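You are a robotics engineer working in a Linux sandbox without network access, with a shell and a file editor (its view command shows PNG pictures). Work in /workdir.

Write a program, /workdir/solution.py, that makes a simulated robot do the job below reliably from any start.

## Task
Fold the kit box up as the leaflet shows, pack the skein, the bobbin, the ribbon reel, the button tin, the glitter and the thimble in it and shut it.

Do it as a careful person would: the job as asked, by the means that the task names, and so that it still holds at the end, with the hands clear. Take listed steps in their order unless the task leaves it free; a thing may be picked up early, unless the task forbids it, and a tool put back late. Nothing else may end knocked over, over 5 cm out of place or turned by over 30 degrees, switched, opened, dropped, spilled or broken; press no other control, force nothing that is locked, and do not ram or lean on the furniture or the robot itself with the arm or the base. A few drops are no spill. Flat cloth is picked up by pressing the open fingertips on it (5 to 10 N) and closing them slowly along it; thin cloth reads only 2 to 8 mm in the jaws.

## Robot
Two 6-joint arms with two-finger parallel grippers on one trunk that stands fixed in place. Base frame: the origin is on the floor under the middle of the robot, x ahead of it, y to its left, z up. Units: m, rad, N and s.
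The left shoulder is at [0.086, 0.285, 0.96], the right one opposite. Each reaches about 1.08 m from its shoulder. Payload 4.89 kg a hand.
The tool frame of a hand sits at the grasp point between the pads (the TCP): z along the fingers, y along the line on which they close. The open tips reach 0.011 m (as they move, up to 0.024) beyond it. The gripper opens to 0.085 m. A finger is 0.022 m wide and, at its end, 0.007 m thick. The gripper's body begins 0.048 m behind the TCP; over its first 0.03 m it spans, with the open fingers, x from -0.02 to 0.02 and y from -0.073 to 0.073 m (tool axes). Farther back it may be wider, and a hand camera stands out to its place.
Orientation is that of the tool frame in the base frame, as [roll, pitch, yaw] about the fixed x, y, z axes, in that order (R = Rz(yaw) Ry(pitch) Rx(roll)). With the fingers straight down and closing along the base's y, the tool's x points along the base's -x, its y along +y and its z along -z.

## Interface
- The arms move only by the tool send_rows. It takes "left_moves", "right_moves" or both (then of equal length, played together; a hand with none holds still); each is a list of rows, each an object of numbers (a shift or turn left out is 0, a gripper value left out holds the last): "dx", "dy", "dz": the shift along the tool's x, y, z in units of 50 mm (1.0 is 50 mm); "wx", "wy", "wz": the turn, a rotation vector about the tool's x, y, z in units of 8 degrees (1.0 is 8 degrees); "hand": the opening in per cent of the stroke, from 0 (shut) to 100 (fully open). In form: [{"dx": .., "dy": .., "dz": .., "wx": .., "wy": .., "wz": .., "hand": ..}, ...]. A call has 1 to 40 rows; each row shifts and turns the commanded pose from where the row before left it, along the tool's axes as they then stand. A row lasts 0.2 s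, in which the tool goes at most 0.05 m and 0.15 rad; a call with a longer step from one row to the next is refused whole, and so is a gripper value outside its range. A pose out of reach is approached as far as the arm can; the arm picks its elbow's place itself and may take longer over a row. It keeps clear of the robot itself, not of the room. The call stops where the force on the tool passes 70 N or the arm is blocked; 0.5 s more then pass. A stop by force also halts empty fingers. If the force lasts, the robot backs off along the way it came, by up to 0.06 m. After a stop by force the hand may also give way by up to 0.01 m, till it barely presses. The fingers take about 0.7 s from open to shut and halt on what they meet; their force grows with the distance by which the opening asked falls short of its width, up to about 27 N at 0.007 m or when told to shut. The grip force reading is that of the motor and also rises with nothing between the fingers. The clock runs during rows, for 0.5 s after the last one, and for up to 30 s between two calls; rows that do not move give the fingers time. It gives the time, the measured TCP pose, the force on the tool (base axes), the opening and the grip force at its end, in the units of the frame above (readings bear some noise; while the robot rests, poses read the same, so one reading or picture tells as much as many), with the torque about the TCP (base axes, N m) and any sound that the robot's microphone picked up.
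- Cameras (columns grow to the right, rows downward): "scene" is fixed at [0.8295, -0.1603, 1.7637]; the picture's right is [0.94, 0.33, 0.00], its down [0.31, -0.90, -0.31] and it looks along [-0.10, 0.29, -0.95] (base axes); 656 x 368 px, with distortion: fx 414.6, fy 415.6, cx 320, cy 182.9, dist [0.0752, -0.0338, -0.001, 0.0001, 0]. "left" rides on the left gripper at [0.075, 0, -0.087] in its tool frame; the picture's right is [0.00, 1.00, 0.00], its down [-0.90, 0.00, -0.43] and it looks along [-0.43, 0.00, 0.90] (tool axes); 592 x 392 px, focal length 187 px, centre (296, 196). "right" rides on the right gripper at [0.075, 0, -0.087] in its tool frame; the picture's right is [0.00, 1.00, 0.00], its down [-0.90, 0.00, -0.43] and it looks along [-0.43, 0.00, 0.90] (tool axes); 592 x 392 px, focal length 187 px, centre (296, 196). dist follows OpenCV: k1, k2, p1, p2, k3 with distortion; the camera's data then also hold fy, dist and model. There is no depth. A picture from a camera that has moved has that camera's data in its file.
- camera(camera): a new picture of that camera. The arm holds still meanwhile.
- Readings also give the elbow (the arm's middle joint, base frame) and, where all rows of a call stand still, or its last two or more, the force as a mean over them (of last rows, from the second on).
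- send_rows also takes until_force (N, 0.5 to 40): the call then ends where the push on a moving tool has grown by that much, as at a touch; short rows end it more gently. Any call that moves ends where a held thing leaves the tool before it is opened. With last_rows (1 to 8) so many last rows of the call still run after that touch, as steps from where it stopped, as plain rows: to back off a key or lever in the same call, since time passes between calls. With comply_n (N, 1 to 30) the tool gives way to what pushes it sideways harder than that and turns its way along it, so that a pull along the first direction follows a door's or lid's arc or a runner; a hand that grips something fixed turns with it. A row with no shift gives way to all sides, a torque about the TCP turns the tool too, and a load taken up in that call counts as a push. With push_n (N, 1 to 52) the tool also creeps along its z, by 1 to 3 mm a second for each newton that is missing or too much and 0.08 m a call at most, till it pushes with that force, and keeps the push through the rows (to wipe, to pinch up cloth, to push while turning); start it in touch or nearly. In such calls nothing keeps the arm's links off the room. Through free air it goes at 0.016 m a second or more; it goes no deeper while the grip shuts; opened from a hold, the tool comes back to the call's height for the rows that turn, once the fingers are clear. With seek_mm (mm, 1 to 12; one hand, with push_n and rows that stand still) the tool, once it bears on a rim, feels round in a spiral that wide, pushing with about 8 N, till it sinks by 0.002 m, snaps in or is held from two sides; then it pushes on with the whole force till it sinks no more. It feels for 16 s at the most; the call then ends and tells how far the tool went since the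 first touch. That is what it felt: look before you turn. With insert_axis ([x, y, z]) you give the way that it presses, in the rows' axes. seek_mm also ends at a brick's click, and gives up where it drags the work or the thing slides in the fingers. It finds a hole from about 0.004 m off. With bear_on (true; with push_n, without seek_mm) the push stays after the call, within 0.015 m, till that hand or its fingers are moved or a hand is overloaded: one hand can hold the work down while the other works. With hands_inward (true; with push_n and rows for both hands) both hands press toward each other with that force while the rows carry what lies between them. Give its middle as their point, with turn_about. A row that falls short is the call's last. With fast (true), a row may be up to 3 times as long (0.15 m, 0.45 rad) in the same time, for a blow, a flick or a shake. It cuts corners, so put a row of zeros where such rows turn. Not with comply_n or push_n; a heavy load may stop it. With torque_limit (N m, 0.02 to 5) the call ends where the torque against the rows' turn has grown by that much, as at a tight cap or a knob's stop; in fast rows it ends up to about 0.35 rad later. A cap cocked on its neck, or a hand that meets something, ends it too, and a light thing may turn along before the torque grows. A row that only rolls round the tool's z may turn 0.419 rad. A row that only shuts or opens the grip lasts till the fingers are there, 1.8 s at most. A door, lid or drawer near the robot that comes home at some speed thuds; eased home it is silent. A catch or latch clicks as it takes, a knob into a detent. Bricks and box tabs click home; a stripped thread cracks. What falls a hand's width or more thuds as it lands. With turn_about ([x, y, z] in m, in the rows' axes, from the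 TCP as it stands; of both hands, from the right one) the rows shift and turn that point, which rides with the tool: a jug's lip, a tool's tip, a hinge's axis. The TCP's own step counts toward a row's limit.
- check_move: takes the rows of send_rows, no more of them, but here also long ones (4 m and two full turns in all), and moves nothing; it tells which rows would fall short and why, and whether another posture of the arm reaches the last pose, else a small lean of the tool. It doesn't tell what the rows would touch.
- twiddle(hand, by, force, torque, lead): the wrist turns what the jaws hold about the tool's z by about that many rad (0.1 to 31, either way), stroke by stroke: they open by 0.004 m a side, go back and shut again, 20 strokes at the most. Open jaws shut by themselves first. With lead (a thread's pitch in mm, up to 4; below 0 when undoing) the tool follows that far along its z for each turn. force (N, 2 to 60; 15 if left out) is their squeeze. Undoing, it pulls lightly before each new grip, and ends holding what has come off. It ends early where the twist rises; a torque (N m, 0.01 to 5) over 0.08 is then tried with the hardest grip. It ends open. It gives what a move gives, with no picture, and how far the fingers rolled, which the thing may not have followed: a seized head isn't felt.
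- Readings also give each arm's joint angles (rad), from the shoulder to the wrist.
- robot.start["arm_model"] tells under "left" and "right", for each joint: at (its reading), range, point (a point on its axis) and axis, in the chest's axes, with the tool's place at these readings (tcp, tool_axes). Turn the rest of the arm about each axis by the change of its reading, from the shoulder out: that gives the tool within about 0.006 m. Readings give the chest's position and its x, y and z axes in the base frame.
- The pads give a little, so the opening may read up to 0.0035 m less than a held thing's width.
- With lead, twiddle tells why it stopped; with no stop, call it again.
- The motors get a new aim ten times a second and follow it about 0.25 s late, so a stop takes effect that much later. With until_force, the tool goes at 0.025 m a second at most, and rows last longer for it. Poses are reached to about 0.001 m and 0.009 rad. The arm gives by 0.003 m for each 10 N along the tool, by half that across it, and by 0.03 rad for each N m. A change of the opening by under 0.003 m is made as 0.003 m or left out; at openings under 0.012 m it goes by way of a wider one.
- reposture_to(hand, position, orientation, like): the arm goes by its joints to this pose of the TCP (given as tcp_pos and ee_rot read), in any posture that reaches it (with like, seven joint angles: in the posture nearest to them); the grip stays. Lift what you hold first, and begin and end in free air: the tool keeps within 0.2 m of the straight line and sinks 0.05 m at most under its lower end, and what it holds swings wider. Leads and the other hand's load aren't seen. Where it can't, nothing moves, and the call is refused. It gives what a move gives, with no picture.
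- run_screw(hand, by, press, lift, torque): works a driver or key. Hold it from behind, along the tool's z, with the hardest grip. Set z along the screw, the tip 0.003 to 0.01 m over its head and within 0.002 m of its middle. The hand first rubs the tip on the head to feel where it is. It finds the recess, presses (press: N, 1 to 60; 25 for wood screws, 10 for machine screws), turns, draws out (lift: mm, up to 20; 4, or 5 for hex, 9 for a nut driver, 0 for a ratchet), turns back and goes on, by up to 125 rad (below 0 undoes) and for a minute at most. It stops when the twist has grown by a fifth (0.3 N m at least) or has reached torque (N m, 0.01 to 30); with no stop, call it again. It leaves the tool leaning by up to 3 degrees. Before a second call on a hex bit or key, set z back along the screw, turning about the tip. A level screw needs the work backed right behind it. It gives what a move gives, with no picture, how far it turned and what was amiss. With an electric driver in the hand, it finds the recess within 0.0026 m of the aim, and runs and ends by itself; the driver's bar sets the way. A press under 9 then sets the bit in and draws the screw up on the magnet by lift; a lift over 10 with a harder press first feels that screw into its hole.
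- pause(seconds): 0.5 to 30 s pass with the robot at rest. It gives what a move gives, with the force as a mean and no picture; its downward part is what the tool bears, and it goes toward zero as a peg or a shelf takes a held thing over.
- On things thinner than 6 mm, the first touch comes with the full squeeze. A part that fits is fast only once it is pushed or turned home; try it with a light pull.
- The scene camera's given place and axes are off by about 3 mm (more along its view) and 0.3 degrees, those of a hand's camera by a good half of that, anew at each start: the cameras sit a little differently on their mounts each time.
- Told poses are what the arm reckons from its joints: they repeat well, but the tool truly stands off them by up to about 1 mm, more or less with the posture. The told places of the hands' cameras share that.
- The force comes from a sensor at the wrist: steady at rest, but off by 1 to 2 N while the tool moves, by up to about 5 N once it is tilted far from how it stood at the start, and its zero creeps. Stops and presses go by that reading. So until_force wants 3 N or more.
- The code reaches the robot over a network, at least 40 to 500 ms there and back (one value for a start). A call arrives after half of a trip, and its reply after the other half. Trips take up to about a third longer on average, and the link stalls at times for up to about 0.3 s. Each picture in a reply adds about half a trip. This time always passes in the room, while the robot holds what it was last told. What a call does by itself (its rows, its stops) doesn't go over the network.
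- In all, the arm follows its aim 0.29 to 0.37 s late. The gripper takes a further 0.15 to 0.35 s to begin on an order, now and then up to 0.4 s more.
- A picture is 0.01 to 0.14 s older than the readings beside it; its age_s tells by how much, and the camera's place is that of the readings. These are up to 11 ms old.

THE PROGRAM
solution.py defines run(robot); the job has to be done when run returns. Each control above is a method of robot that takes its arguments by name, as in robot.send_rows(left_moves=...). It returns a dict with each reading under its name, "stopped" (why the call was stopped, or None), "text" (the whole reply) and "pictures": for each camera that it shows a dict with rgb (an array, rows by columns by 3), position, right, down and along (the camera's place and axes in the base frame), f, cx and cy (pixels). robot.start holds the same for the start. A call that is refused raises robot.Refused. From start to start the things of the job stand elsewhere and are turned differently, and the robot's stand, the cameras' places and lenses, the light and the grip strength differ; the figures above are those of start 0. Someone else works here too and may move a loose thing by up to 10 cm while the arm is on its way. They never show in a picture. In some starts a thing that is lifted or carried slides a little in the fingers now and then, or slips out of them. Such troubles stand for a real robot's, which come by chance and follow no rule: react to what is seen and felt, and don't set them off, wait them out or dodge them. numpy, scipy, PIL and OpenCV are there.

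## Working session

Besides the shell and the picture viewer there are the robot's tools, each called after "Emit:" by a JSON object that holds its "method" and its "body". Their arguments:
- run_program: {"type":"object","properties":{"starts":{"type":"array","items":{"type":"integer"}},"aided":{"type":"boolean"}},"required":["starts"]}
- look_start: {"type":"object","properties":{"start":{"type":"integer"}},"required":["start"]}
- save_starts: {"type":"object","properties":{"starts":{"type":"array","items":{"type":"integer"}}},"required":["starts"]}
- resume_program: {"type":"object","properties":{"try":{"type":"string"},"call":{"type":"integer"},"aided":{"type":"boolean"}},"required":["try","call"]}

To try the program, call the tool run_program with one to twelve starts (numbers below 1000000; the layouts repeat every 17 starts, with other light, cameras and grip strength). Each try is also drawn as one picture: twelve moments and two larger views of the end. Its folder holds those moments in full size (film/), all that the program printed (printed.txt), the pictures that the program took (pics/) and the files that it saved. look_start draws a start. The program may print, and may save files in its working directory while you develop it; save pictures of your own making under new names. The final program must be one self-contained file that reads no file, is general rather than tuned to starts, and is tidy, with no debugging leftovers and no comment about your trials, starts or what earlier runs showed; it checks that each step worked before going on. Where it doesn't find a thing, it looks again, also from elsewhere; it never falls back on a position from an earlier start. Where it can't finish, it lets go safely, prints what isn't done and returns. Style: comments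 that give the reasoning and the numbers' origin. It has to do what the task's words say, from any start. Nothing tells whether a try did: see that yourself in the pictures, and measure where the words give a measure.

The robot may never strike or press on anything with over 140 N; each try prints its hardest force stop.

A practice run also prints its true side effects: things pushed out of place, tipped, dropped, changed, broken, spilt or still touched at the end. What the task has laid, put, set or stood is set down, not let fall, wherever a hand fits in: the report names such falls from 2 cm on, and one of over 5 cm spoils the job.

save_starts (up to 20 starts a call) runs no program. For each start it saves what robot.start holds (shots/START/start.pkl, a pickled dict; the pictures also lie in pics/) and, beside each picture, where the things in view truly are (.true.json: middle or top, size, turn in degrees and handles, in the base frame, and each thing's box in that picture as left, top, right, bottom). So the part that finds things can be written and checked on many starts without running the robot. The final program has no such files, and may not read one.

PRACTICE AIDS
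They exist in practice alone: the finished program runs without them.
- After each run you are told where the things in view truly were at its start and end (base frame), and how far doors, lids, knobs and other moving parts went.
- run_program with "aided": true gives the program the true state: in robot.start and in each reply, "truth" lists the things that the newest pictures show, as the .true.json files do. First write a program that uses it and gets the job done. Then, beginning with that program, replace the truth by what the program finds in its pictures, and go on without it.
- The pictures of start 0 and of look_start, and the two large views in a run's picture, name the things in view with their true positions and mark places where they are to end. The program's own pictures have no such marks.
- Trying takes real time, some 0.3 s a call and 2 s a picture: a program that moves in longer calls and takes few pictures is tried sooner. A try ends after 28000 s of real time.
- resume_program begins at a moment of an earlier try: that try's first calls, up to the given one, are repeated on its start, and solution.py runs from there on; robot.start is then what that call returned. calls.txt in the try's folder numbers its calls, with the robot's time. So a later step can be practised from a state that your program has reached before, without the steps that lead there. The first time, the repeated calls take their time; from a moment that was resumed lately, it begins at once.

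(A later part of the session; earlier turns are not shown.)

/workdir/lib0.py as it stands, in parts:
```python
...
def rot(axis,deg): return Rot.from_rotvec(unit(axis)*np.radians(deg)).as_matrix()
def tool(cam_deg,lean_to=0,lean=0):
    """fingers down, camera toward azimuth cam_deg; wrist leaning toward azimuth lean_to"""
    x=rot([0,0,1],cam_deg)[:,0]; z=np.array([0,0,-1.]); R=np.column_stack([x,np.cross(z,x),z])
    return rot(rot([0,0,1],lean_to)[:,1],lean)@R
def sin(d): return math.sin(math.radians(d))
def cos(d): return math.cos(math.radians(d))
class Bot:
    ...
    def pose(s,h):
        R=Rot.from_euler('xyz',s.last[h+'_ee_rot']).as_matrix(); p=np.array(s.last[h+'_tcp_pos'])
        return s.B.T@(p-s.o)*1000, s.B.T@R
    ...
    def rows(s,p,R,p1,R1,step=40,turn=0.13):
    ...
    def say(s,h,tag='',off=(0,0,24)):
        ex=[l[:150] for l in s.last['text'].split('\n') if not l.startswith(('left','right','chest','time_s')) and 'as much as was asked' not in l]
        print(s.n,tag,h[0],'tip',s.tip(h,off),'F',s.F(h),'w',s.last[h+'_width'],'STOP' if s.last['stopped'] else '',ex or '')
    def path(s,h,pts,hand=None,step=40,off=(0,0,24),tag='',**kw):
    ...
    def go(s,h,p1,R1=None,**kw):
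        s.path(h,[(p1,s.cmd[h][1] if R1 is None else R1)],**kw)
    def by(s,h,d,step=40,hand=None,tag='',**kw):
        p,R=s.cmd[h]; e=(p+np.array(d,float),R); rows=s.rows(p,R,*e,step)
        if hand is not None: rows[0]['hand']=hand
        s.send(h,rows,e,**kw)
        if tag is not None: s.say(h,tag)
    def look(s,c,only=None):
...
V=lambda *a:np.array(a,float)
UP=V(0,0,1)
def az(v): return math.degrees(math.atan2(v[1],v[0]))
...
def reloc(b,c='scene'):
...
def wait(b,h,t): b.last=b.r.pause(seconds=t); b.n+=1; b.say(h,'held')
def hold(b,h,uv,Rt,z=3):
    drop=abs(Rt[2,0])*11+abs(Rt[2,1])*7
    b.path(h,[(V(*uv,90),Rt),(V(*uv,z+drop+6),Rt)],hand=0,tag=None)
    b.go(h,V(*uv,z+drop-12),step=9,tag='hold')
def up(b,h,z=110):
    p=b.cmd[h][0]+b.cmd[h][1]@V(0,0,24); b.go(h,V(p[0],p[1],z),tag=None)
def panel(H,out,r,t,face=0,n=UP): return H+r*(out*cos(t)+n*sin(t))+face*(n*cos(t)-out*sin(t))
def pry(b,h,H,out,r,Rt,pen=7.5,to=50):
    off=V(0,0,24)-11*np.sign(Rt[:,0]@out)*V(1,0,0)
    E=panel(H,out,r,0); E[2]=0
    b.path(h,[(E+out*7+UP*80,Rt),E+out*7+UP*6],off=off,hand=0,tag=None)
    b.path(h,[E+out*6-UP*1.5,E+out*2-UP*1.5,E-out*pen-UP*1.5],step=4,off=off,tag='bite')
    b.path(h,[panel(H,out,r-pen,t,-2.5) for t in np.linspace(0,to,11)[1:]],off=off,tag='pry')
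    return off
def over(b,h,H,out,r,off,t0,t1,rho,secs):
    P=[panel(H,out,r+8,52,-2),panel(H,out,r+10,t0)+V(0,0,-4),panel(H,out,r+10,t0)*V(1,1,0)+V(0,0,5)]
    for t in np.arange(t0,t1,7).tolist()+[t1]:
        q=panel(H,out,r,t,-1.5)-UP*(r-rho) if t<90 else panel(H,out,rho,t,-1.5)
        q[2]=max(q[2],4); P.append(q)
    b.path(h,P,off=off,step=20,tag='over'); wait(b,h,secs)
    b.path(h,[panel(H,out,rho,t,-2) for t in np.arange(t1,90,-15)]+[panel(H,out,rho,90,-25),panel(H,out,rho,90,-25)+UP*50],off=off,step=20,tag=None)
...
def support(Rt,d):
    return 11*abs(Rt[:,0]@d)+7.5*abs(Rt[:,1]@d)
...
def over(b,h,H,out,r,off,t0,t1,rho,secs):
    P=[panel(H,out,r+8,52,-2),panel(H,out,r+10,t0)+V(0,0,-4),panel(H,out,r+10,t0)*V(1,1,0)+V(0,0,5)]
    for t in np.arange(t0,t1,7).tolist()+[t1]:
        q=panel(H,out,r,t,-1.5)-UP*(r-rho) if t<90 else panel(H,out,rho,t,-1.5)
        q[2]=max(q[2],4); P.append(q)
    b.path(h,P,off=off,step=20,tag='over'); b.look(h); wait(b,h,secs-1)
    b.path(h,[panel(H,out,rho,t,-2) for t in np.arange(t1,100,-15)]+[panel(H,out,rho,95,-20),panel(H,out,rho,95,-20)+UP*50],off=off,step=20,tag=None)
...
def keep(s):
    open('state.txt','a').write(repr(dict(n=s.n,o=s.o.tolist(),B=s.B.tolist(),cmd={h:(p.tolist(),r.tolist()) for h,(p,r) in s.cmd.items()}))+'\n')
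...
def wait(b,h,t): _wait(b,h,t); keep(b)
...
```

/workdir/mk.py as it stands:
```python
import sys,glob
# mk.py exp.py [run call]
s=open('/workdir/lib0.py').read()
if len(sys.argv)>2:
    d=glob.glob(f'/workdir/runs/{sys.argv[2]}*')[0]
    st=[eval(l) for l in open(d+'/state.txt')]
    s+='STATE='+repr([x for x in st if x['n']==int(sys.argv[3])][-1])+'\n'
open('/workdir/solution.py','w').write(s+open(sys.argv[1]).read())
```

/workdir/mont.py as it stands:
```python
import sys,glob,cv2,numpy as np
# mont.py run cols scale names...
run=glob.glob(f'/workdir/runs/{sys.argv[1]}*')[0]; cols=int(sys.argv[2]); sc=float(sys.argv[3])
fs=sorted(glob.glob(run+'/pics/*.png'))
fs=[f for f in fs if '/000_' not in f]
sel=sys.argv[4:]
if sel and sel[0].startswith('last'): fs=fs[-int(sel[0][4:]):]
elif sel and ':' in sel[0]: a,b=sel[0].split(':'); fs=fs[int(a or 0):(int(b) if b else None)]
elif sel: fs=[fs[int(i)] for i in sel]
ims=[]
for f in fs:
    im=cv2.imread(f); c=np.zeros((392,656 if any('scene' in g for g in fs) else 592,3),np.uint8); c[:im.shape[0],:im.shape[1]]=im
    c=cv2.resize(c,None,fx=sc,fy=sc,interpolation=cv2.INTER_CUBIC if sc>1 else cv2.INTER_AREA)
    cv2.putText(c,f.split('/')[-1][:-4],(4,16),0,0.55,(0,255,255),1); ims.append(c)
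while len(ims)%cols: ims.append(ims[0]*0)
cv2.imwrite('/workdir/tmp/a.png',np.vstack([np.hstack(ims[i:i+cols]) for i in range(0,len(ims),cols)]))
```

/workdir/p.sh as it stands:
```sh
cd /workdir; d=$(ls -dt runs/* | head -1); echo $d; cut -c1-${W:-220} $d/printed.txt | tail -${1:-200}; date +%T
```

```bash
cd /workdir; cat >> lib0.py <<'EOF'
def side(b,h,s,Rt,u=0,t1=168):
    H=V(u,s*91.5,1.5); out=V(0,s,0)
    off=pry(b,h,H,out,50.7,Rt); over(b,h,H,out,50.7,off,20,t1,43,5)
def ear(b,h,s,e,cam,t1=162,secs=3,t0=-48):
    H=V(e*83,s*91.5,9); out=V(e,0,0); n=V(0,-s,0)
    def at(t,rho=40,gap=0,z=0):
        m=-(n*cos(t)-out*sin(t)); Rt=tool(cam,az(m),np.interp(t,[0,100],[4,11]))
        return (panel(H,out,rho,t,0,n)+m*(1.5+gap+support(Rt,m))+UP*z,Rt)
    b.path(h,[at(t0,gap=8,z=75),at(t0,gap=8)]+[at(t) for t in np.arange(t0,t1+1,15)],tag=f'ear{s}{e}',step=30)
    b.look(h)
    wait(b,h,secs)
    b.path(h,[at(t) for t in np.arange(t1,85,-20)]+[at(72),at(72,z=75)],tag=None,step=25)
def front(b,h,Rt,v=0):
    H=V(86.5,v,1.5); out=V(1,0,0); H1=V(140,v,1.5)
    off=V(-11*np.sign(Rt[:,0]@out),0,24)
    E=V(192,v,0); pen=7.5
    b.path(h,[(E+out*7+UP*80,Rt),E+out*7+UP*6],off=off,hand=0,tag=None)
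    b.path(h,[E+out*6-UP*1.5,E+out*2-UP*1.5,E-out*pen-UP*1.5],step=4,off=off,tag='bite')
    b.path(h,[panel(H1,out,52-pen,t,-2.5) for t in np.linspace(0,62,12)[1:]],off=off,tag='pry')
    b.path(h,[panel(H1,out,60,62,-2),panel(H1,out,62,28),V(202,v,4)],off=off,step=20,tag='out')
    r=102; T=V(86.5,v,53)
    b.path(h,[panel(H,out,r-(t>20)*3,t,-1.5)-UP*min(14,panel(H,out,r,t)[2]-5) for t in range(8,105,6)]+[panel(T,UP,42,t,-1.5,-out) for t in np.arange(40,81,10)],off=off,step=20,tag='over'); b.look(h)
    return off
def roll4(b,A,B_,v=0):
    off=V(-11,0,24)
    b.path(A,[(V(48,v,58),tool(180,180,15))],step=10,tag='lean'); b.look(A)
    Rr=tool(180,-90,30); offr=V(0,7*np.sign(-Rr[2,1]),24); Rs=tool(130,-90,30)
    b.path(B_,[V(-30,-100,75),(V(30,-120,90),Rr),V(86,v-50,80),V(86,v,70)],tag='round')
    for u,z in ((85,52),(84,43)):
        b.path(B_,[V(u,v,z)],off=offr,step=5,tag=f'z{z}'); b.look(A)
    def c(be,rho=37,deep=2.):
        Hh=V(80,v,53.5+3*max(0,be-60)/30)
        return Hh+rho*V(-cos(be),0,-sin(be))+(1.5-deep)*V(-sin(be),0,cos(be))
    def down(*grp):
        b.path(A,[(c(be,40),tool(180,180,15+be/9)) for be in grp],off=off,step=10,tag=f'b{grp[-1]}'); b.say(B_); b.look(A)
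    down(5,15,25); down(35,45,55); wait(b,A,2)
    b.path(B_,[(V(84,v,44),Rs)],off=offr,tag='rolled'); b.look(A)
    down(65,72); down(80,85); down(90)
    b.by(A,[2,0,0],tag='more'); b.look(A)
    b.path(B_,[(V(83,v,42),tool(160,-90,30))],off=offr,tag='half'); b.look(A)
    b.path(B_,[(V(82,v,40),Rr)],off=offr,tag='flat'); b.look(A)
    b.by(A,[2,0,-2],tag='more'); b.look(A)
EOF
cat > e.py <<'EOF'
def run(robot):
    b=Bot(robot)
    hold(b,L,(0,35),tool(135,150,20))
    side(b,R,-1,tool(-90))
    b.look(R)
    b.go(L,[-60,60,220],tag=None)
    Rg=tool(180,-90,0)
    b.path(R,[(V(-30,-91,100),Rg),V(-30,-91,24)],hand=45,tag=None)
    b.by(R,[0,0,0],hand=0,tag='grip')
    p,Rr=b.cmd[R]; Q=rot(UP,-13.2); d=b.B.T@V(-30,-75,0)
    b.path(R,[(Q@p+d,Q@Rr)],off=(0,0,0),step=15,tag='moved')
    b.by(R,[0,0,0],hand=45,tag=None)
    up(b,R)
    reloc(b,R)
    hold(b,R,(0,-30),tool(-135,-120,20))
    side(b,L,1,tool(90))
    b.look(L)
    ear(b,L,1,1,90)
    ear(b,L,1,-1,90); b.look(L)
    b.go(L,[-60,120,130],tag=None)
    up(b,R); b.go(R,[-20,-160,130],tool(-90,-90,5),tag=None)
    hold(b,L,(0,30),tool(135,120,20))
    ear(b,R,-1,1,-90)
    ear(b,R,-1,-1,-90)
    b.go(R,[-60,-120,130],tool(-135,-130,25),tag=None)
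    up(b,L); b.go(L,[190,40,130],tool(180),tag=None)
    reloc(b,L)
    hold(b,R,(-35,-35),tool(-120,-120,28))
    front(b,L,tool(180))
    b.only=('wall','side','front ear')
    roll4(b,L,R)
EOF
python3 mk.py e.py
```

```text
(no output)
```

Emit:
{"method": "run_program", "body": {"starts": [0], "aided": true}}

```text
start 0: the program ran to its end; ended at 169 s after 89 calls; force stops 1, the hardest at 70 N; side effects: kit box inner is still touched; picture: runs/019_start0/film.png
truly, at the start (base frame, m): kit box middle [0.626, 0.231, 0.741], turned 103.0 degrees; skein middle [1.079, 0.239, 0.756], turned -86.0 degrees; kit box inside top [0.625, 0.231, 0.743], turned 103.0 degrees; bobbin middle [0.88, 0.362, 0.753], turned 143.0 degrees; ribbon reel middle [1.035, 0.065, 0.749], turned 67.0 degrees; button tin middle [0.951, 0.15, 0.75], turned -91.0 degrees; glitter middle [0.825, 0.07, 0.752], turned -24.0 degrees; thimble middle [1.004, 0.141, 0.751], turned 42.0 degrees; leaflet middle [0.735, 0.502, 0.873], turned 2.0 degrees; kit box left back ear middle [0.544, 0.092, 0.741], turned to 0.0 degrees (shut 90.0, open 0.0); kit box right side middle [0.6, 0.345, 0.741], turned to 0.0 degrees (shut 90.0, open 0.0); kit box left lid wing middle [0.433, 0.077, 0.741], turned to 0.0 degrees (shut 90.0, open 0.0); kit box right front ear middle [0.71, 0.371, 0.741], turned to -0.0 degrees (shut 90.0, open 0.0); kit box right back ear middle [0.491, 0.32, 0.741], turned to 0.0 degrees (shut 90.0, open 0.0); kit box left side middle [0.653, 0.117, 0.741], turned to 0.0 degrees (shut 90.0, open 0.0); kit box front wall middle [0.736, 0.257, 0.741], turned to -0.0 degrees (shut 90.0, open 0.0)
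truly, at the end (base frame, m): kit box middle [0.626, 0.158, 0.741], turned 90.0 degrees; skein middle [1.079, 0.239, 0.756], turned -86.0 degrees; kit box inside top [0.624, 0.158, 0.743], turned 90.0 degrees; bobbin middle [0.88, 0.362, 0.753], turned 143.0 degrees; ribbon reel middle [1.035, 0.065, 0.749], turned 67.0 degrees; button tin middle [0.951, 0.15, 0.75], turned -91.0 degrees; glitter middle [0.825, 0.07, 0.752], turned -24.0 degrees; thimble middle [1.004, 0.141, 0.751], turned 42.0 degrees; kit box inner wall middle [0.695, 0.157, 0.789], turned to 44.0 degrees (shut 90.0, open 0.0); kit box wall top middle [0.723, 0.157, 0.793], turned to 72.3 degrees (shut 90.0, open 0.0); kit box front wall middle [0.719, 0.157, 0.766], turned to 75.3 degrees (shut 90.0, open 0.0); kit box left front ear middle [0.709, 0.095, 0.767], turned to 88.9 degrees (shut 90.0, open 0.0); kit box right front ear middle [0.71, 0.22, 0.767], turned to 88.9 degrees (shut 90.0, open 0.0); kit box left side middle [0.625, 0.066, 0.767], turned to 90.1 degrees (shut 90.0, open 0.0); kit box right side middle [0.627, 0.249, 0.767], turned to 90.1 degrees (shut 90.0, open 0.0); kit box left back ear middle [0.54, 0.095, 0.767], turned to 84.9 degrees (shut 90.0, open 0.0)
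truly, parts that move: kit box left back ear turns from 90 (shut) to 0 (open) degrees: 0 at the start, -69.1 to 159.4 on the way, 84.9 at the end; kit box right side turns from 90 (shut) to 0 (open) degrees: 0 at the start, 0 to 159.9 on the way, 90.1 at the end; kit box left lid wing turns from 90 (shut) to 0 (open) degrees: 0 at the start, 0 to 0 on the way, 0 at the end; kit box right front ear turns from 90 (shut) to 0 (open) degrees: -0 at the start, -75.1 to 162.5 on the way, 88.9 at the end; kit box right back ear turns from 90 (shut) to 0 (open) degrees: 0 at the start, -75 to 160.7 on the way, 91.9 at the end; kit box left side turns from 90 (shut) to 0 (open) degrees: 0 at the start, 0 to 158.1 on the way, 90.1 at the end; kit box front wall turns from 90 (shut) to 0 (open) degrees: -0 at the start, -0.1 to 90.6 on the way, 75.3 at the end; kit box back wall turns from 90 (shut) to 0 (open) degrees: -0 at the start, -0.1 to 0.2 on the way, 0.2 at the end
ip [55.5  0.3 20.4] F [-4.9  0.4  1.3] w 0.0  
71  r tip [85.5  4.8 54.6] F [ 0.5 -3.2 15.5] w 0.0  
72   look left BOX [-1.3  0.9  2. ] y91.0 t0; front wall=88; inner wall=57; left front ear=90; left side=89; right front ear=90; right side=89; wall top=90
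73 held l tip [45.3  0.4 16.2] F [-4.1 -0.6  1.3] w 0.0  
74 rolled r tip [86.9 -1.8 50.3] F [ 3.3 -2.3 11.5] w 0.0  
75   look left BOX [-0.3  0.9  2. ] y90.0 t0; front wall=90; inner wall=52; left front ear=91; left side=90; right front ear=91; right side=90; wall top=94
76 b72 l tip [64.8  0.3 16.6] F [-9.5  0.8  2.3] w 0.0  
76  r tip [92.3  2.1 52.6] F [ 4.6 -1.7 11. ] w 0.0  
77   look left BOX [-0.3  0.9  1. ] y90.0 t0; front wall=90; inner wall=62; left front ear=90; left side=90; right front ear=90; right side=90; wall top=96
78 b85 l tip [70.8 -0.2 17.9] F [-20.8   1.1   8.5] w 0.0  
78  r tip [95.   1.9 53.7] F [14.5 -0.8 11.2] w 0.0  
79   look left BOX [4.7 0.9 1. ] y90.0 t0; front wall=89; inner wall=64; left front ear=90; left side=90; right front ear=90; right side=90; wall top=95
80 b90 l tip [73.  -0.3 18.2] F [-21.7   0.6   7.1] w 0.0  
80  r tip [95.6  1.8 54.1] F [15.7 -0.3 11.5] w 0.0  
81   look left BOX [6.7 1.9 1. ] y90.0 t0; front wall=90; inner wall=67; left front ear=90; left side=90; right front ear=90; right side=90; wall top=93
82 more l tip [66.4  0.  15.3] F [-3.2  0.3  2. ] w 0.0 STOP ['stops so far: 1, the hardest at 70 N', 'stopped in row 1 (right hand): the force on the tool passed its limit at 70 N (the readings are from after the stop); the commanded pose is now the me']
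83   look left BOX [8.7 1.9 1. ] y89.0 t0; front wall=89; inner wall=67; left front ear=90; left side=90; right front ear=90; right side=90; wall top=94
84 half r tip [92.2 -4.  54.2] F [ 8.5 -0.6  7.1] w 0.0  ['stops so far: 1, the hardest at 70 N']
85   look left BOX [20.7  1.9  2. ] y90.0 t0; front wall=88; inner wall=56; left front ear=90; left side=90; right front ear=90; right side=90; wall top=89
86 flat r tip [88.8 -2.2 49.1] F [2.2 0.1 3.1] w 0.0  ['stops so far: 1, the hardest at 70 N']
87   look left BOX [28.7  1.9  1. ] y90.0 t0; front wall=75; inner wall=44; left front ear=89; left side=90; right front ear=89; right side=90; wall top=72
88 more l tip [68.2 -0.4 12.6] F [-1.2  0.1  0.5] w 0.0  ['stops so far: 1, the hardest at 70 N']
89   look left BOX [28.7  1.9  1. ] y90.0 t0; front wall=75; inner wall=44; left front ear=89; left side=90; right front ear=89; right side=90; wall top=72
```

```bash
cd /workdir; W=200 ./p.sh 100 | head -62 | grep -v 'held\|hold'
```

```text
runs/019_start0
4 bite r tip [   0.4 -140.9   -0.4] F [ -0.6 -15.1   3.6] w 0.0  
5 pry r tip [   0.6 -126.2   35.9] F [ -0.5 -12.    5.3] w 0.0  
6 over r tip [  0.  -45.3  27.6] F [-5.   4.1 24.6] w 0.0  
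7   look right BOX [1.4 1.7 1. ] y103.0 t0; left back ear=-37; left front ear=-37; left side=150
10   look right BOX [1.4 1.7 1. ] y103.0 t0; left back ear=-37; left front ear=-37; left side=91
13 grip r tip [-30.3 -91.3  24.8] F [0.1 0.5 0.6] w 0.0028  
14 moved r tip [ -96.2 -148.    48.8] F [0.3 0.  0.9] w 0.0028  
17   look right BOX [-46.1 -65.2   2. ] y90.0 t0; left back ear=-37; left front ear=-37; left side=90
frame [596.2 156.8] 0.0
21 bite l tip [  0.5 141.5  -0.4] F [-1.2 16.2  4.3] w 0.0  
22 pry l tip [  0.3 126.9  35.3] F [-1.5 15.4  7.4] w 0.0  
23 over l tip [ 0.5 52.5 21.3] F [-3.9  7.6 22.1] w 0.0  
24   look left BOX [ 0.8 -1.8  1. ] y90.0 t0; left back ear=-37; left front ear=-37; left side=90; right back ear=-54; right front ear=-54; right side=155
27   look left BOX [ 0.8 -1.8  1. ] y90.0 t0; left back ear=-37; left front ear=-37; left side=90; right back ear=-41; right front ear=-41; right side=92
28 ear11 l tip [48.7 66.2  8.8] F [ 1.6 -0.5  0. ] w 0.0  
29   look left BOX [ 0.8 -1.8  1. ] y90.0 t0; left back ear=-37; left front ear=-37; left side=90; right front ear=162; right side=89
32 ear1-1 l tip [-49.4  65.8   8.9] F [-0.8 -1.2  0.5] w 0.0  
33   look left BOX [ 1.8 -0.8  1. ] y90.0 t0; left back ear=-37; left front ear=-37; left side=90; right back ear=161; right front ear=93; right side=89
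36   look left BOX [ 1.8 -0.8  1. ] y90.0 t0; left back ear=-37; left front ear=-37; left side=90; right back ear=92; right front ear=93; right side=89
42 ear-11 r tip [ 48.6 -65.8   9. ] F [-0.6  0.   0.3] w 0.0  
43   look right BOX [ 0.8 -0.8  1. ] y90.0 t0; left front ear=159; left side=86; right back ear=92; right front ear=93; right side=89
46 ear-1-1 r tip [-49.5 -66.    9.3] F [-1.2  0.2  0.3] w 0.0  
47   look right BOX [ 0.8 -0.8  1. ] y90.0 t0; left back ear=159; left front ear=92; left side=88; right back ear=92; right front ear=93; right side=89
53   look left BOX [ 0.8 -0.8  1. ] y90.0 t0; left back ear=91; left front ear=92; left side=87; right front ear=93
frame [597.3 156.1] -0.03
57 bite l tip [190.4   2.2  -0.1] F [17.7  1.8  1.6] w 0.0  
58 pry l tip [167.3   2.   43.8] F [10.1  3.   8.6] w 0.0  
59 out l tip [201.1   0.6   3.4] F [-0.7 -0.1  0.6] w 0.0  
60 over l tip [44.7  0.1 62.7] F [ 2.9 -0.8  4.4] w 0.0  
61   look left BOX [-1.3  0.9  1. ] y90.0 t0; front wall=91; inner wall=52; left back ear=87; left front ear=92; left side=87; right front ear=93; wall top=32
62 lean l tip [47.   0.6 59.6] F [ 1.5 -0.6  3.8] w 0.0  
63   look left BOX [-1.3  0.9  1. ] y90.0 t0; front wall=91; inner wall=53; left front ear=92; left side=87; right front ear=93; wall top=39
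64 round r tip [86.  -0.1 70.4] F [1.3 0.3 1.1] w 0.0  
65 z52 r tip [86.1 -1.7 56.6] F [ 0.3 -4.   9.2] w 0.0  
66   look left BOX [-1.3  0.9  1. ] y91.0 t0; front wall=90; inner wall=56; left front ear=93; left side=83; right front ear=93; right side=88; wall top=39
67 z43 r tip [85.7 -1.6 55.2] F [ 0.2 -5.4 22.5] w 0.0  
68   look left BOX [-1.3  0.9  1. ] y91.0 t0; front wall=90; inner wall=46; left front ear=94; left side=83; right front ear=93; right side=88; wall top=48
69 b25 l tip [42.8  0.5 36.1] F [-0.7 -0.1  1.6] w 0.0  
69  r tip [85.8  4.5 55.9] F [ 0.4 -4.1 17.9] w 0.0  
70   look left BOX [-1.3  0.9  1. ] y91.0 t0; front wall=88; inner wall=41; left front ear=91; left side=88; right front ear=93; right side=89; wall top=78
71 b55 l tip [55.5  0.3 20.4] F [-4.9  0.4  1.3] w 0.0  
71  r tip [85.5  4.8 54.6] F [ 0.5 -3.2 15.5] w 0.0  
72   look left BOX [-1.3  0.9  2. ] y91.0 t0; front wall=88; inner wall=57; left front ear=90; left side=89; right front ear=90; right side=89; wall top=90
74 rolled r tip [86.9 -1.8 50.3] F [ 3.3 -2.3 11.5] w 0.0  
75   look left BOX [-0.3  0.9  2. ] y90.0 t0; front wall=90; inner wall=52; left front ear=91; left side=90; right front ear=91; right side=90; wall top=94
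76 b72 l tip [64.8  0.3 16.6] F [-9.5  0.8  2.3] w 0.0  
76  r tip [92.3  2.1 52.6] F [ 4.6 -1.7 11. ] w 0.0  
77   look left BOX [-0.3  0.9  1. ] y90.0 t0; front wall=90; inner wall=62; left front ear=90; left side=90; right front ear=90; right side=90; wall top=96
78 b85 l tip [70.8 -0.2 17.9] F [-20.8   1.1   8.5] w 0.0  
78  r tip [95.   1.9 53.7] F [14.5 -0.8 11.2] w 0.0  
```

```bash
cd /workdir; cat >> lib0.py <<'EOF'
def roll5(b,A,B_,v=15,w=-25):
    off=V(-11,0,24)
    b.path(A,[(V(48,v,58),tool(180,180,18))],step=10,tag='lean'); b.look(A)
    Rr=tool(180,-90,30); offr=V(0,-7,24); Rs=tool(130,-90,30)
    b.path(B_,[V(-35,-35,75),(V(20,-110,100),Rs),V(92,w-50,85),V(92,w,70)],tag='round')
    b.path(B_,[V(86,w,52),V(84,w,40)],off=offr,step=5,tag='press'); b.look(A)
    def c(be,rho=37,deep=2.):
        Hh=V(80.5,v,56)
        return Hh+rho*V(-cos(be),0,-sin(be))+(1.5-deep)*V(-sin(be),0,cos(be))
    def down(*grp):
        b.path(A,[(c(be,42),tool(180,180,18+be/9)) for be in grp],off=off,step=10,tag=f'b{grp[-1]}'); b.say(B_); b.look(A)
    down(5,15,25); down(35,45,55); down(65,72); down(80,85); down(90)
    b.by(A,[3,0,-2],tag='more'); b.look(A)
    b.path(B_,[(V(83,w,39),tool(155,-90,30))],off=offr,tag='half'); b.look(A)
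    b.path(B_,[(V(82,w,37),Rr)],off=offr,tag='flat'); b.look(A)
    b.by(A,[2,0,-2],tag='more'); b.look(A)
    b.by(A,[-25,0,0],tag='away'); b.look(A)
    b.by(B_,[0,0,50],tag='away'); b.look(A)
EOF
cat > e.py <<'EOF'
def run(robot):
    b=Bot(robot)
    b.only=('wall','side','front ear')
    roll5(b,L,R)
EOF
python3 mk.py e.py 019 61
```

```text
(no output)
```

Emit:
{"method": "resume_program", "body": {"try": "runs/019_start0", "call": 61, "aided": true}}

```text
start 0: the program ran to its end; ended at 167 s after 27 calls; force stops 0; side effects: kit box is still touched; picture: runs/020_start0/film.png
truly, at the start (base frame, m): kit box middle [0.626, 0.231, 0.741], turned 103.0 degrees; skein middle [1.079, 0.239, 0.756], turned -86.0 degrees; kit box inside top [0.625, 0.231, 0.743], turned 103.0 degrees; bobbin middle [0.88, 0.362, 0.753], turned 143.0 degrees; ribbon reel middle [1.035, 0.065, 0.749], turned 67.0 degrees; button tin middle [0.951, 0.15, 0.75], turned -91.0 degrees; glitter middle [0.825, 0.07, 0.752], turned -24.0 degrees; thimble middle [1.004, 0.141, 0.751], turned 42.0 degrees; leaflet middle [0.735, 0.502, 0.873], turned 2.0 degrees; kit box left back ear middle [0.544, 0.092, 0.741], turned to 0.0 degrees (shut 90.0, open 0.0); kit box right side middle [0.6, 0.345, 0.741], turned to 0.0 degrees (shut 90.0, open 0.0); kit box left lid wing middle [0.433, 0.077, 0.741], turned to 0.0 degrees (shut 90.0, open 0.0); kit box right front ear middle [0.71, 0.371, 0.741], turned to -0.0 degrees (shut 90.0, open 0.0); kit box right back ear middle [0.491, 0.32, 0.741], turned to 0.0 degrees (shut 90.0, open 0.0); kit box left side middle [0.653, 0.117, 0.741], turned to 0.0 degrees (shut 90.0, open 0.0); kit box front wall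 middle [0.736, 0.257, 0.741], turned to -0.0 degrees (shut 90.0, open 0.0)
truly, at the end (base frame, m): kit box middle [0.607, 0.17, 0.741], turned 81.0 degrees; skein middle [1.079, 0.239, 0.756], turned -86.0 degrees; kit box inside top [0.606, 0.17, 0.743], turned 81.0 degrees; bobbin middle [0.88, 0.362, 0.753], turned 143.0 degrees; ribbon reel middle [1.035, 0.065, 0.749], turned 67.0 degrees; button tin middle [0.951, 0.15, 0.75], turned -91.0 degrees; glitter middle [0.825, 0.07, 0.752], turned -24.0 degrees; thimble middle [1.004, 0.141, 0.751], turned 42.0 degrees; kit box inner wall middle [0.702, 0.154, 0.803], turned to 44.0 degrees (shut 90.0, open 0.0); kit box front wall middle [0.709, 0.153, 0.762], turned to 52.2 degrees (shut 90.0, open 0.0); kit box right front ear middle [0.7, 0.218, 0.767], turned to 89.1 degrees (shut 90.0, open 0.0); kit box wall top middle [0.723, 0.151, 0.785], turned to 49.2 degrees (shut 90.0, open 0.0); kit box left front ear middle [0.68, 0.095, 0.767], turned to 89.1 degrees (shut 90.0, open 0.0); kit box right side middle [0.622, 0.26, 0.767], turned to 89.3 degrees (shut 90.0, open 0.0); kit box left side middle [0.593, 0.079, 0.767], turned to 89.3 degrees (shut 90.0, open 0.0); kit box right back ear middle [0.537, 0.245, 0.767], turned to 92.2 degrees (shut 90.0, open 0.0)
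truly, parts that move: kit box left back ear turns from 90 (shut) to 0 (open) degrees: 0 at the start, -69.1 to 159.4 on the way, 87.2 at the end; kit box right side turns from 90 (shut) to 0 (open) degrees: 0 at the start, 0 to 159.9 on the way, 89.3 at the end; kit box left lid wing turns from 90 (shut) to 0 (open) degrees: 0 at the start, 0 to 0 on the way, 0 at the end; kit box right front ear turns from 90 (shut) to 0 (open) degrees: -0 at the start, -75.1 to 162.5 on the way, 89.1 at the end; kit box right back ear turns from 90 (shut) to 0 (open) degrees: 0 at the start, -75 to 160.7 on the way, 92.2 at the end; kit box left side turns from 90 (shut) to 0 (open) degrees: 0 at the start, 0 to 158.1 on the way, 89.3 at the end; kit box front wall turns from 90 (shut) to 0 (open) degrees: -0 at the start, -0.1 to 90.6 on the way, 52.2 at the end; kit box back wall turns from 90 (shut) to 0 (open) degrees: -0 at the start, -0.1 to 0.2 on the way, 0.2 at the end
  1. ] y91.0 t0; front wall=91; inner wall=57; left front ear=92; left side=87; right front ear=93; right side=88; wall top=59
69 b55 l tip [55.5 15.4 21.2] F [-4.7  0.1  0.9] w 0.0  
69  r tip [ 91.9 -21.4  52.9] F [ 3.7 -0.1 18.2] w 0.0  
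70   look left BOX [-1.3  1.9  1. ] y91.0 t0; front wall=89; inner wall=64; left front ear=91; left side=88; right front ear=91; right side=88; wall top=82
71 b72 l tip [65.6 15.5 15.4] F [-7.8  0.1  0.3] w 0.0  
71  r tip [ 92.1 -21.5  52.8] F [ 4.3 -0.2 18.3] w 0.0  
72   look left BOX [-1.3  1.9  2. ] y90.0 t0; front wall=89; inner wall=70; left front ear=90; left side=89; right front ear=90; right side=89; wall top=92
73 b85 l tip [72.3 16.3 15.3] F [-14.4   2.6   5.4] w 0.0  
73  r tip [ 94.6 -22.2  52.8] F [ 9.6 -0.7 17.6] w 0.0  
74   look left BOX [5.7 6.9 1. ] y86.0 t0; front wall=90; inner wall=75; left front ear=90; left side=89; right front ear=90; right side=89; wall top=86
75 b90 l tip [75.7 16.  15.3] F [-17.1   3.2   5.7] w 0.0  
75  r tip [ 95.8 -22.9  52.5] F [13.6 -1.2 16.7] w 0.0  
76   look left BOX [8.7 9.9 1. ] y84.0 t0; front wall=90; inner wall=76; left front ear=90; left side=89; right front ear=90; right side=89; wall top=86
77 more l tip [69.3 16.2 10.2] F [-17.4   2.5   9.4] w 0.0  
78   look left BOX [11.7 12.9  1. ] y81.0 t0; front wall=90; inner wall=77; left front ear=91; left side=89; right front ear=91; right side=89; wall top=85
79 half r tip [ 90.1 -27.1  50.7] F [14.  -1.3 17.5] w 0.0  
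80   look left BOX [11.7 12.9  1. ] y81.0 t0; front wall=90; inner wall=77; left front ear=91; left side=89; right front ear=91; right side=89; wall top=85
81 flat r tip [ 88.4 -26.4  51.1] F [13.2 -0.1 21.4] w 0.0  
82   look left BOX [11.7 12.9  1. ] y81.0 t0; front wall=90; inner wall=77; left front ear=91; left side=89; right front ear=91; right side=89; wall top=85
83 more l tip [70.3 15.9 10.2] F [-20.6   2.9  13.8] w 0.0  
84   look left BOX [11.7 13.9  1. ] y81.0 t0; front wall=90; inner wall=76; left front ear=91; left side=89; right front ear=91; right side=89; wall top=86
85 away l tip [52.3 15.8  8. ] F [2.1 0.5 6.5] w 0.0  
86   look left BOX [10.7 13.9  1. ] y81.0 t0; front wall=91; inner wall=56; left front ear=92; left side=89; right front ear=92; right side=89; wall top=90
87 away r tip [ 82.5 -19.1  90.7] F [1.  1.  0.5] w 0.0  
88   look left BOX [ 9.7 13.9  1. ] y81.0 t0; front wall=52; inner wall=44; left front ear=89; left side=89; right front ear=89; right side=89; wall top=49
```

```bash
cd /workdir; W=200 ./p.sh 100 | head -22; python3 mont.py 020 4 0.66 last12
```

```text
runs/020_start0
62 lean l tip [46.7 15.  58.5] F [ 0.6 -1.4  3.3] w 0.0  
63   look left BOX [-1.3  0.9  1. ] y90.0 t0; front wall=91; inner wall=58; left front ear=92; left side=87; right front ear=93; wall top=36
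64 round r tip [ 92.6 -25.2  70.7] F [1.3 0.5 1.2] w 0.0  
65 press r tip [ 86.1 -25.7  53. ] F [ 1.3 -1.3 22.2] w 0.0  
66   look left BOX [-1.3  1.9  1. ] y91.0 t0; front wall=91; inner wall=55; left front ear=92; left side=87; right front ear=93; right side=88; wall top=40
67 b25 l tip [41.4 15.3 38.4] F [-2.1 -0.2  2.6] w 0.0  
67  r tip [ 91.2 -21.4  53. ] F [ 1.4 -1.2 19.2] w 0.0  
68   look left BOX [-1.3  1.9  1. ] y91.0 t0; front wall=91; inner wall=57; left front ear=92; left side=87; right front ear=93; right side=88; wall top=59
69 b55 l tip [55.5 15.4 21.2] F [-4.7  0.1  0.9] w 0.0  
69  r tip [ 91.9 -21.4  52.9] F [ 3.7 -0.1 18.2] w 0.0  
70   look left BOX [-1.3  1.9  1. ] y91.0 t0; front wall=89; inner wall=64; left front ear=91; left side=88; right front ear=91; right side=88; wall top=82
71 b72 l tip [65.6 15.5 15.4] F [-7.8  0.1  0.3] w 0.0  
71  r tip [ 92.1 -21.5  52.8] F [ 4.3 -0.2 18.3] w 0.0  
72   look left BOX [-1.3  1.9  2. ] y90.0 t0; front wall=89; inner wall=70; left front ear=90; left side=89; right front ear=90; right side=89; wall top=92
73 b85 l tip [72.3 16.3 15.3] F [-14.4   2.6   5.4] w 0.0  
73  r tip [ 94.6 -22.2  52.8] F [ 9.6 -0.7 17.6] w 0.0  
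74   look left BOX [5.7 6.9 1. ] y86.0 t0; front wall=90; inner wall=75; left front ear=90; left side=89; right front ear=90; right side=89; wall top=86
75 b90 l tip [75.7 16.  15.3] F [-17.1   3.2   5.7] w 0.0  
75  r tip [ 95.8 -22.9  52.5] F [13.6 -1.2 16.7] w 0.0  
76   look left BOX [8.7 9.9 1. ] y84.0 t0; front wall=90; inner wall=76; left front ear=90; left side=89; right front ear=90; right side=89; wall top=86
77 more l tip [69.3 16.2 10.2] F [-17.4   2.5   9.4] w 0.0  
```

```bash
cd /workdir; cat >> lib0.py <<'EOF'
def roll6(b,A,B_,v=8,w=-17):
    off=V(-11,0,24)
    b.path(A,[(V(48,v,58),tool(180,180,20))],step=10,tag='lean')
    Rr=tool(180,-90,30); offr=V(0,-7,24); Rs=tool(130,-90,30)
    b.path(B_,[V(-35,-35,75),(V(20,-110,100),Rs),V(92,w-50,85),V(92,w,70)],tag='round')
    b.path(B_,[V(86,w,52),V(83,w,34)],off=offr,step=6,tag='press'); b.look(A)
    def c(be,rho=37,deep=2.):
        Hh=V(80.5,v,54)
        return Hh+rho*V(-cos(be),0,-sin(be))+(1.5-deep)*V(-sin(be),0,cos(be))
    b.path(A,[(c(be,42+be/20),tool(180,180,20+be/7)) for be in range(5,70,10)],off=off,step=10,tag='b65'); b.say(B_); b.look(A)
    for u,z in ((68,14),(73,17),(77,19),(81,21),(84,22),(87,22)):
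        b.path(A,[V(u,v,z)],off=off,step=5,tag=f'u{u}'); b.say(B_); b.look(A)
    b.path(A,[V(84,v,12)],off=off,step=3,tag='drag'); b.look(A)
    b.path(B_,[(V(81,w,34),Rr)],off=offr,tag='flat'); b.look(A)
    b.by(A,[-25,0,3],tag='away'); b.look(A)
    b.by(B_,[0,0,60],tag='away'); b.look(A)
EOF
cat > e.py <<'EOF'
def run(robot):
    b=Bot(robot)
    b.only=('wall',)
    roll6(b,L,R)
EOF
python3 mk.py e.py 019 61
```

```text
(no output)
```

Emit:
{"method": "resume_program", "body": {"try": "runs/019_start0", "call": 61, "aided": true}}

```text
start 0: the program ran to its end; ended at 167 s after 26 calls; force stops 0; side effects: none; picture: runs/021_start0/film.png
truly, at the start (base frame, m): kit box middle [0.626, 0.231, 0.741], turned 103.0 degrees; skein middle [1.079, 0.239, 0.756], turned -86.0 degrees; kit box inside top [0.625, 0.231, 0.743], turned 103.0 degrees; bobbin middle [0.88, 0.362, 0.753], turned 143.0 degrees; ribbon reel middle [1.035, 0.065, 0.749], turned 67.0 degrees; button tin middle [0.951, 0.15, 0.75], turned -91.0 degrees; glitter middle [0.825, 0.07, 0.752], turned -24.0 degrees; thimble middle [1.004, 0.141, 0.751], turned 42.0 degrees; leaflet middle [0.735, 0.502, 0.873], turned 2.0 degrees; kit box left back ear middle [0.544, 0.092, 0.741], turned to 0.0 degrees (shut 90.0, open 0.0); kit box right side middle [0.6, 0.345, 0.741], turned to 0.0 degrees (shut 90.0, open 0.0); kit box left lid wing middle [0.433, 0.077, 0.741], turned to 0.0 degrees (shut 90.0, open 0.0); kit box right front ear middle [0.71, 0.371, 0.741], turned to -0.0 degrees (shut 90.0, open 0.0); kit box right back ear middle [0.491, 0.32, 0.741], turned to 0.0 degrees (shut 90.0, open 0.0); kit box left side middle [0.653, 0.117, 0.741], turned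 to 0.0 degrees (shut 90.0, open 0.0); kit box front wall middle [0.736, 0.257, 0.741], turned to -0.0 degrees (shut 90.0, open 0.0)
truly, at the end (base frame, m): kit box middle [0.604, 0.164, 0.742], turned 85.0 degrees; skein middle [1.079, 0.239, 0.756], turned -86.0 degrees; kit box inside top [0.602, 0.164, 0.743], turned 85.0 degrees; bobbin middle [0.88, 0.362, 0.753], turned 143.0 degrees; ribbon reel middle [1.035, 0.065, 0.749], turned 67.0 degrees; button tin middle [0.951, 0.15, 0.75], turned -91.0 degrees; glitter middle [0.825, 0.07, 0.752], turned -24.0 degrees; thimble middle [1.004, 0.141, 0.751], turned 42.0 degrees; kit box inner wall middle [0.697, 0.156, 0.798], turned to 53.6 degrees (shut 90.0, open 0.0); kit box front wall middle [0.706, 0.155, 0.762], turned to 52.2 degrees (shut 90.0, open 0.0); kit box right front ear middle [0.693, 0.219, 0.767], turned to 89.2 degrees (shut 90.0, open 0.0); kit box left front ear middle [0.682, 0.095, 0.767], turned to 89.2 degrees (shut 90.0, open 0.0); kit box wall top middle [0.721, 0.154, 0.785], turned to 51.9 degrees (shut 90.0, open 0.0); kit box right side middle [0.612, 0.255, 0.767], turned to 90.0 degrees (shut 90.0, open 0.0); kit box left side middle [0.596, 0.073, 0.767], turned to 89.9 degrees (shut 90.0, open 0.0); kit box left back ear middle [0.514, 0.109, 0.767], turned to 87.2 degrees (shut 90.0, open 0.0)
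truly, parts that move: kit box left back ear turns from 90 (shut) to 0 (open) degrees: 0 at the start, 0 to 87.2 on the way, 87.2 at the end; kit box right side turns from 90 (shut) to 0 (open) degrees: 0 at the start, 0 to 90 on the way, 90 at the end; kit box left lid wing turns from 90 (shut) to 0 (open) degrees: 0 at the start, 0 to 0 on the way, 0 at the end; kit box right front ear turns from 90 (shut) to 0 (open) degrees: -0 at the start, -0 to 89.2 on the way, 89.2 at the end; kit box right back ear turns from 90 (shut) to 0 (open) degrees: 0 at the start, 0 to 92.3 on the way, 92 at the end; kit box left side turns from 90 (shut) to 0 (open) degrees: 0 at the start, 0 to 90 on the way, 89.9 at the end; kit box front wall turns from 90 (shut) to 0 (open) degrees: -0 at the start, -0 to 90.6 on the way, 52.2 at the end; kit box inner wall turns from 90 (shut) to 0 (open) degrees: 51.8 at the start, 37.6 to 93.4 on the way, 53.6 at the end
62 lean l tip [46.8  8.  58.6] F [ 0.  -1.5  3.6] w 0.0  
63 round r tip [ 92.6 -17.8  71. ] F [1.1 0.6 1.1] w 0.0  
64 press r tip [ 85.7 -17.7  51.8] F [ 2.5 -4.2 30.4] w 0.0  
65   look left BOX [-0.3  1.9  1. ] y91.0 t0; front wall=91; inner wall=38; wall top=57
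66 b65 l tip [59.3  8.4 13.3] F [-5.7  1.2  4.3] w 0.0  
66  r tip [ 91.3 -13.8  53.1] F [ 3.1 -1.7 28. ] w 0.0  
67   look left BOX [-0.3  1.9  1. ] y91.0 t0; front wall=90; inner wall=63; wall top=91
68 u68 l tip [64.3  8.4 13.7] F [-10.1   0.6   2.2] w 0.0  
68  r tip [ 92.1 -13.6  53. ] F [ 5.6 -1.3 27.8] w 0.0  
69   look left BOX [-0.3  1.9  1. ] y91.0 t0; front wall=89; inner wall=63; wall top=96
70 u73 l tip [67.2  8.4 14.2] F [-15.6   1.   -1.4] w 0.0  
70  r tip [ 93.8 -13.9  53. ] F [10.4 -0.3 26.9] w 0.0  
71   look left BOX [1.7 3.9 1. ] y89.0 t0; front wall=89; inner wall=68; wall top=93
72 u77 l tip [71.2  8.8 15.8] F [-15.8   1.6  -3.4] w 0.0  
72  r tip [ 94.3 -14.2  53.1] F [11.  -0.7 27.4] w 0.0  
73   look left BOX [3.7 5.9 1. ] y88.0 t0; front wall=90; inner wall=77; wall top=85
74 u81 l tip [74.1  8.7 17.6] F [-18.5   1.5  -2.9] w 0.0  
74  r tip [ 95.  -14.3  53. ] F [13.6 -0.7 26.5] w 0.0  
75   look left BOX [5.7 6.9 1. ] y87.0 t0; front wall=90; inner wall=82; wall top=82
76 u84 l tip [76.6  8.7 18.6] F [-19.    1.9  -2.1] w 0.0  
76  r tip [ 95.8 -14.5  52.9] F [15.9 -0.7 26.1] w 0.0  
77   look left BOX [6.7 7.9 1. ] y86.0 t0; front wall=90; inner wall=87; wall top=78
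78 u87 l tip [79.5  8.5 19.4] F [-21.8   0.4  -0.1] w 0.0  
78  r tip [ 96.6 -15.   53.3] F [18.2 -0.8 26.1] w 0.0  
79   look left BOX [7.7 8.9 1. ] y85.0 t0; front wall=90; inner wall=92; wall top=75
80 drag l tip [79.3  8.1 16.9] F [-15.8   1.8  12.8] w 0.0  
81   look left BOX [7.7 8.9 1. ] y85.0 t0; front wall=91; inner wall=93; wall top=75
82 flat r tip [ 88.8 -17.5  52.2] F [15.1  1.4 28.3] w 0.0  
83   look left BOX [7.7 8.9 1. ] y85.0 t0; front wall=91; inner wall=93; wall top=75
84 away l tip [48.4  8.3  9. ] F [-1.1  0.2  0. ] w 0.0  
85   look left BOX [6.7 8.9 1. ] y85.0 t0; front wall=90; inner wall=93; wall top=76
86 away r tip [ 81.3 -11.4  97.8] F [0.7 1.1 0.8] w 0.0  
87   look left BOX [6.7 7.9 2. ] y85.0 t0; front wall=52; inner wall=54; wall top=52
```

```bash
cd /workdir; W=200 ./p.sh 100 | head -14; python3 mont.py 021 4 0.66 last12
```

```text
runs/021_start0
62 lean l tip [46.8  8.  58.6] F [ 0.  -1.5  3.6] w 0.0  
63 round r tip [ 92.6 -17.8  71. ] F [1.1 0.6 1.1] w 0.0  
64 press r tip [ 85.7 -17.7  51.8] F [ 2.5 -4.2 30.4] w 0.0  
65   look left BOX [-0.3  1.9  1. ] y91.0 t0; front wall=91; inner wall=38; wall top=57
66 b65 l tip [59.3  8.4 13.3] F [-5.7  1.2  4.3] w 0.0  
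66  r tip [ 91.3 -13.8  53.1] F [ 3.1 -1.7 28. ] w 0.0  
67   look left BOX [-0.3  1.9  1. ] y91.0 t0; front wall=90; inner wall=63; wall top=91
68 u68 l tip [64.3  8.4 13.7] F [-10.1   0.6   2.2] w 0.0  
68  r tip [ 92.1 -13.6  53. ] F [ 5.6 -1.3 27.8] w 0.0  
69   look left BOX [-0.3  1.9  1. ] y91.0 t0; front wall=89; inner wall=63; wall top=96
70 u73 l tip [67.2  8.4 14.2] F [-15.6   1.   -1.4] w 0.0  
70  r tip [ 93.8 -13.9  53. ] F [10.4 -0.3 26.9] w 0.0  
71   look left BOX [1.7 3.9 1. ] y89.0 t0; front wall=89; inner wall=68; wall top=93
```

```bash
cd /workdir; cat >> lib0.py <<'EOF'
def both(b,pts,offs,tag='',step=10):
    """pts: list of {hand:(tip,R)}"""
    cur=dict(b.cmd); rows={L:[],R:[]}
    for P in pts:
        nxt={h:((np.array(P[h][0],float)-P[h][1]@offs[h],P[h][1]) if h in P else cur[h]) for h in (L,R)}
        n=max(len(b.rows(*cur[h],*nxt[h],step)) for h in (L,R))
        for h in (L,R):
            (p,Ra),(p1,R1)=cur[h],nxt[h]; rv=Rot.from_matrix(Ra.T@R1).as_rotvec()
            for i in range(n):
                d=(Ra@Rot.from_rotvec(rv*i/n).as_matrix()).T@((p1-p)/n)/50; w=np.degrees(rv/n)/8
                rows[h].append(dict(zip(('dx','dy','dz','wx','wy','wz'),map(float,[*d,*w]))))
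        cur=nxt
    b.last=b.r.send_rows(left_moves=rows[L],right_moves=rows[R]); b.n+=1
    b.cmd={h:b.pose(h) for h in (L,R)} if b.last['stopped'] else cur
    keep(b); b.say(L,tag,offs[L]); b.say(R,tag,offs[R])
def roll7(b,A,B_,v=-6,w=-11):
    off=V(-11,0,24)
    b.path(A,[(V(48,v,58),tool(180,180,22))],step=10,tag='lean')
    Rr=tool(180,-90,30); offr=V(0,-7,24); Rs=tool(130,-90,30)
    b.path(B_,[V(-35,-35,75),(V(20,-120,100),Rs),V(92,w-50,85),V(92,w,70)],tag='round')
    b.path(B_,[V(86,w,52),V(83,w,34)],off=offr,step=6,tag='press'); b.look(A)
    def c(be,rho=37,deep=2.):
        Hh=V(80.5,v,54)
        return Hh+rho*V(-cos(be),0,-sin(be))+(1.5-deep)*V(-sin(be),0,cos(be))
    b.path(A,[(c(be,42+be/20),tool(180,180,22+be/7)) for be in range(5,70,10)],off=off,step=10,tag='b65'); b.say(B_); b.look(A)
    Ra=b.cmd[A][1]; offs={A:off,B_:offr}
    for u,z,ub in ((68,14,80),(73,17,78),(77,19,77),(81,21,76),(84,22,75),(87,22,74),(89,21,73)):
        both(b,[{A:(V(u,v,z),Ra),B_:(V(ub,w,34),Rs)}],offs,f'u{u}',5); b.look(A)
    both(b,[{A:(V(84,v,12),Ra),B_:(V(78,w,34),Rs)}],offs,'drag',3); b.look(A)
    b.path(B_,[(V(79,w,34),Rr)],off=offr,tag='flat'); b.look(A)
    both(b,[{A:(V(55,v,17),Ra),B_:(V(84,w,34),Rr)}],offs,'away',10); b.look(A)
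    b.by(B_,[0,0,60],tag='away'); b.look(A)
EOF
cat > e.py <<'EOF'
def run(robot):
    b=Bot(robot)
    b.only=('wall',)
    roll7(b,L,R)
EOF
python3 mk.py e.py 019 61
```

```text
(no output)
```

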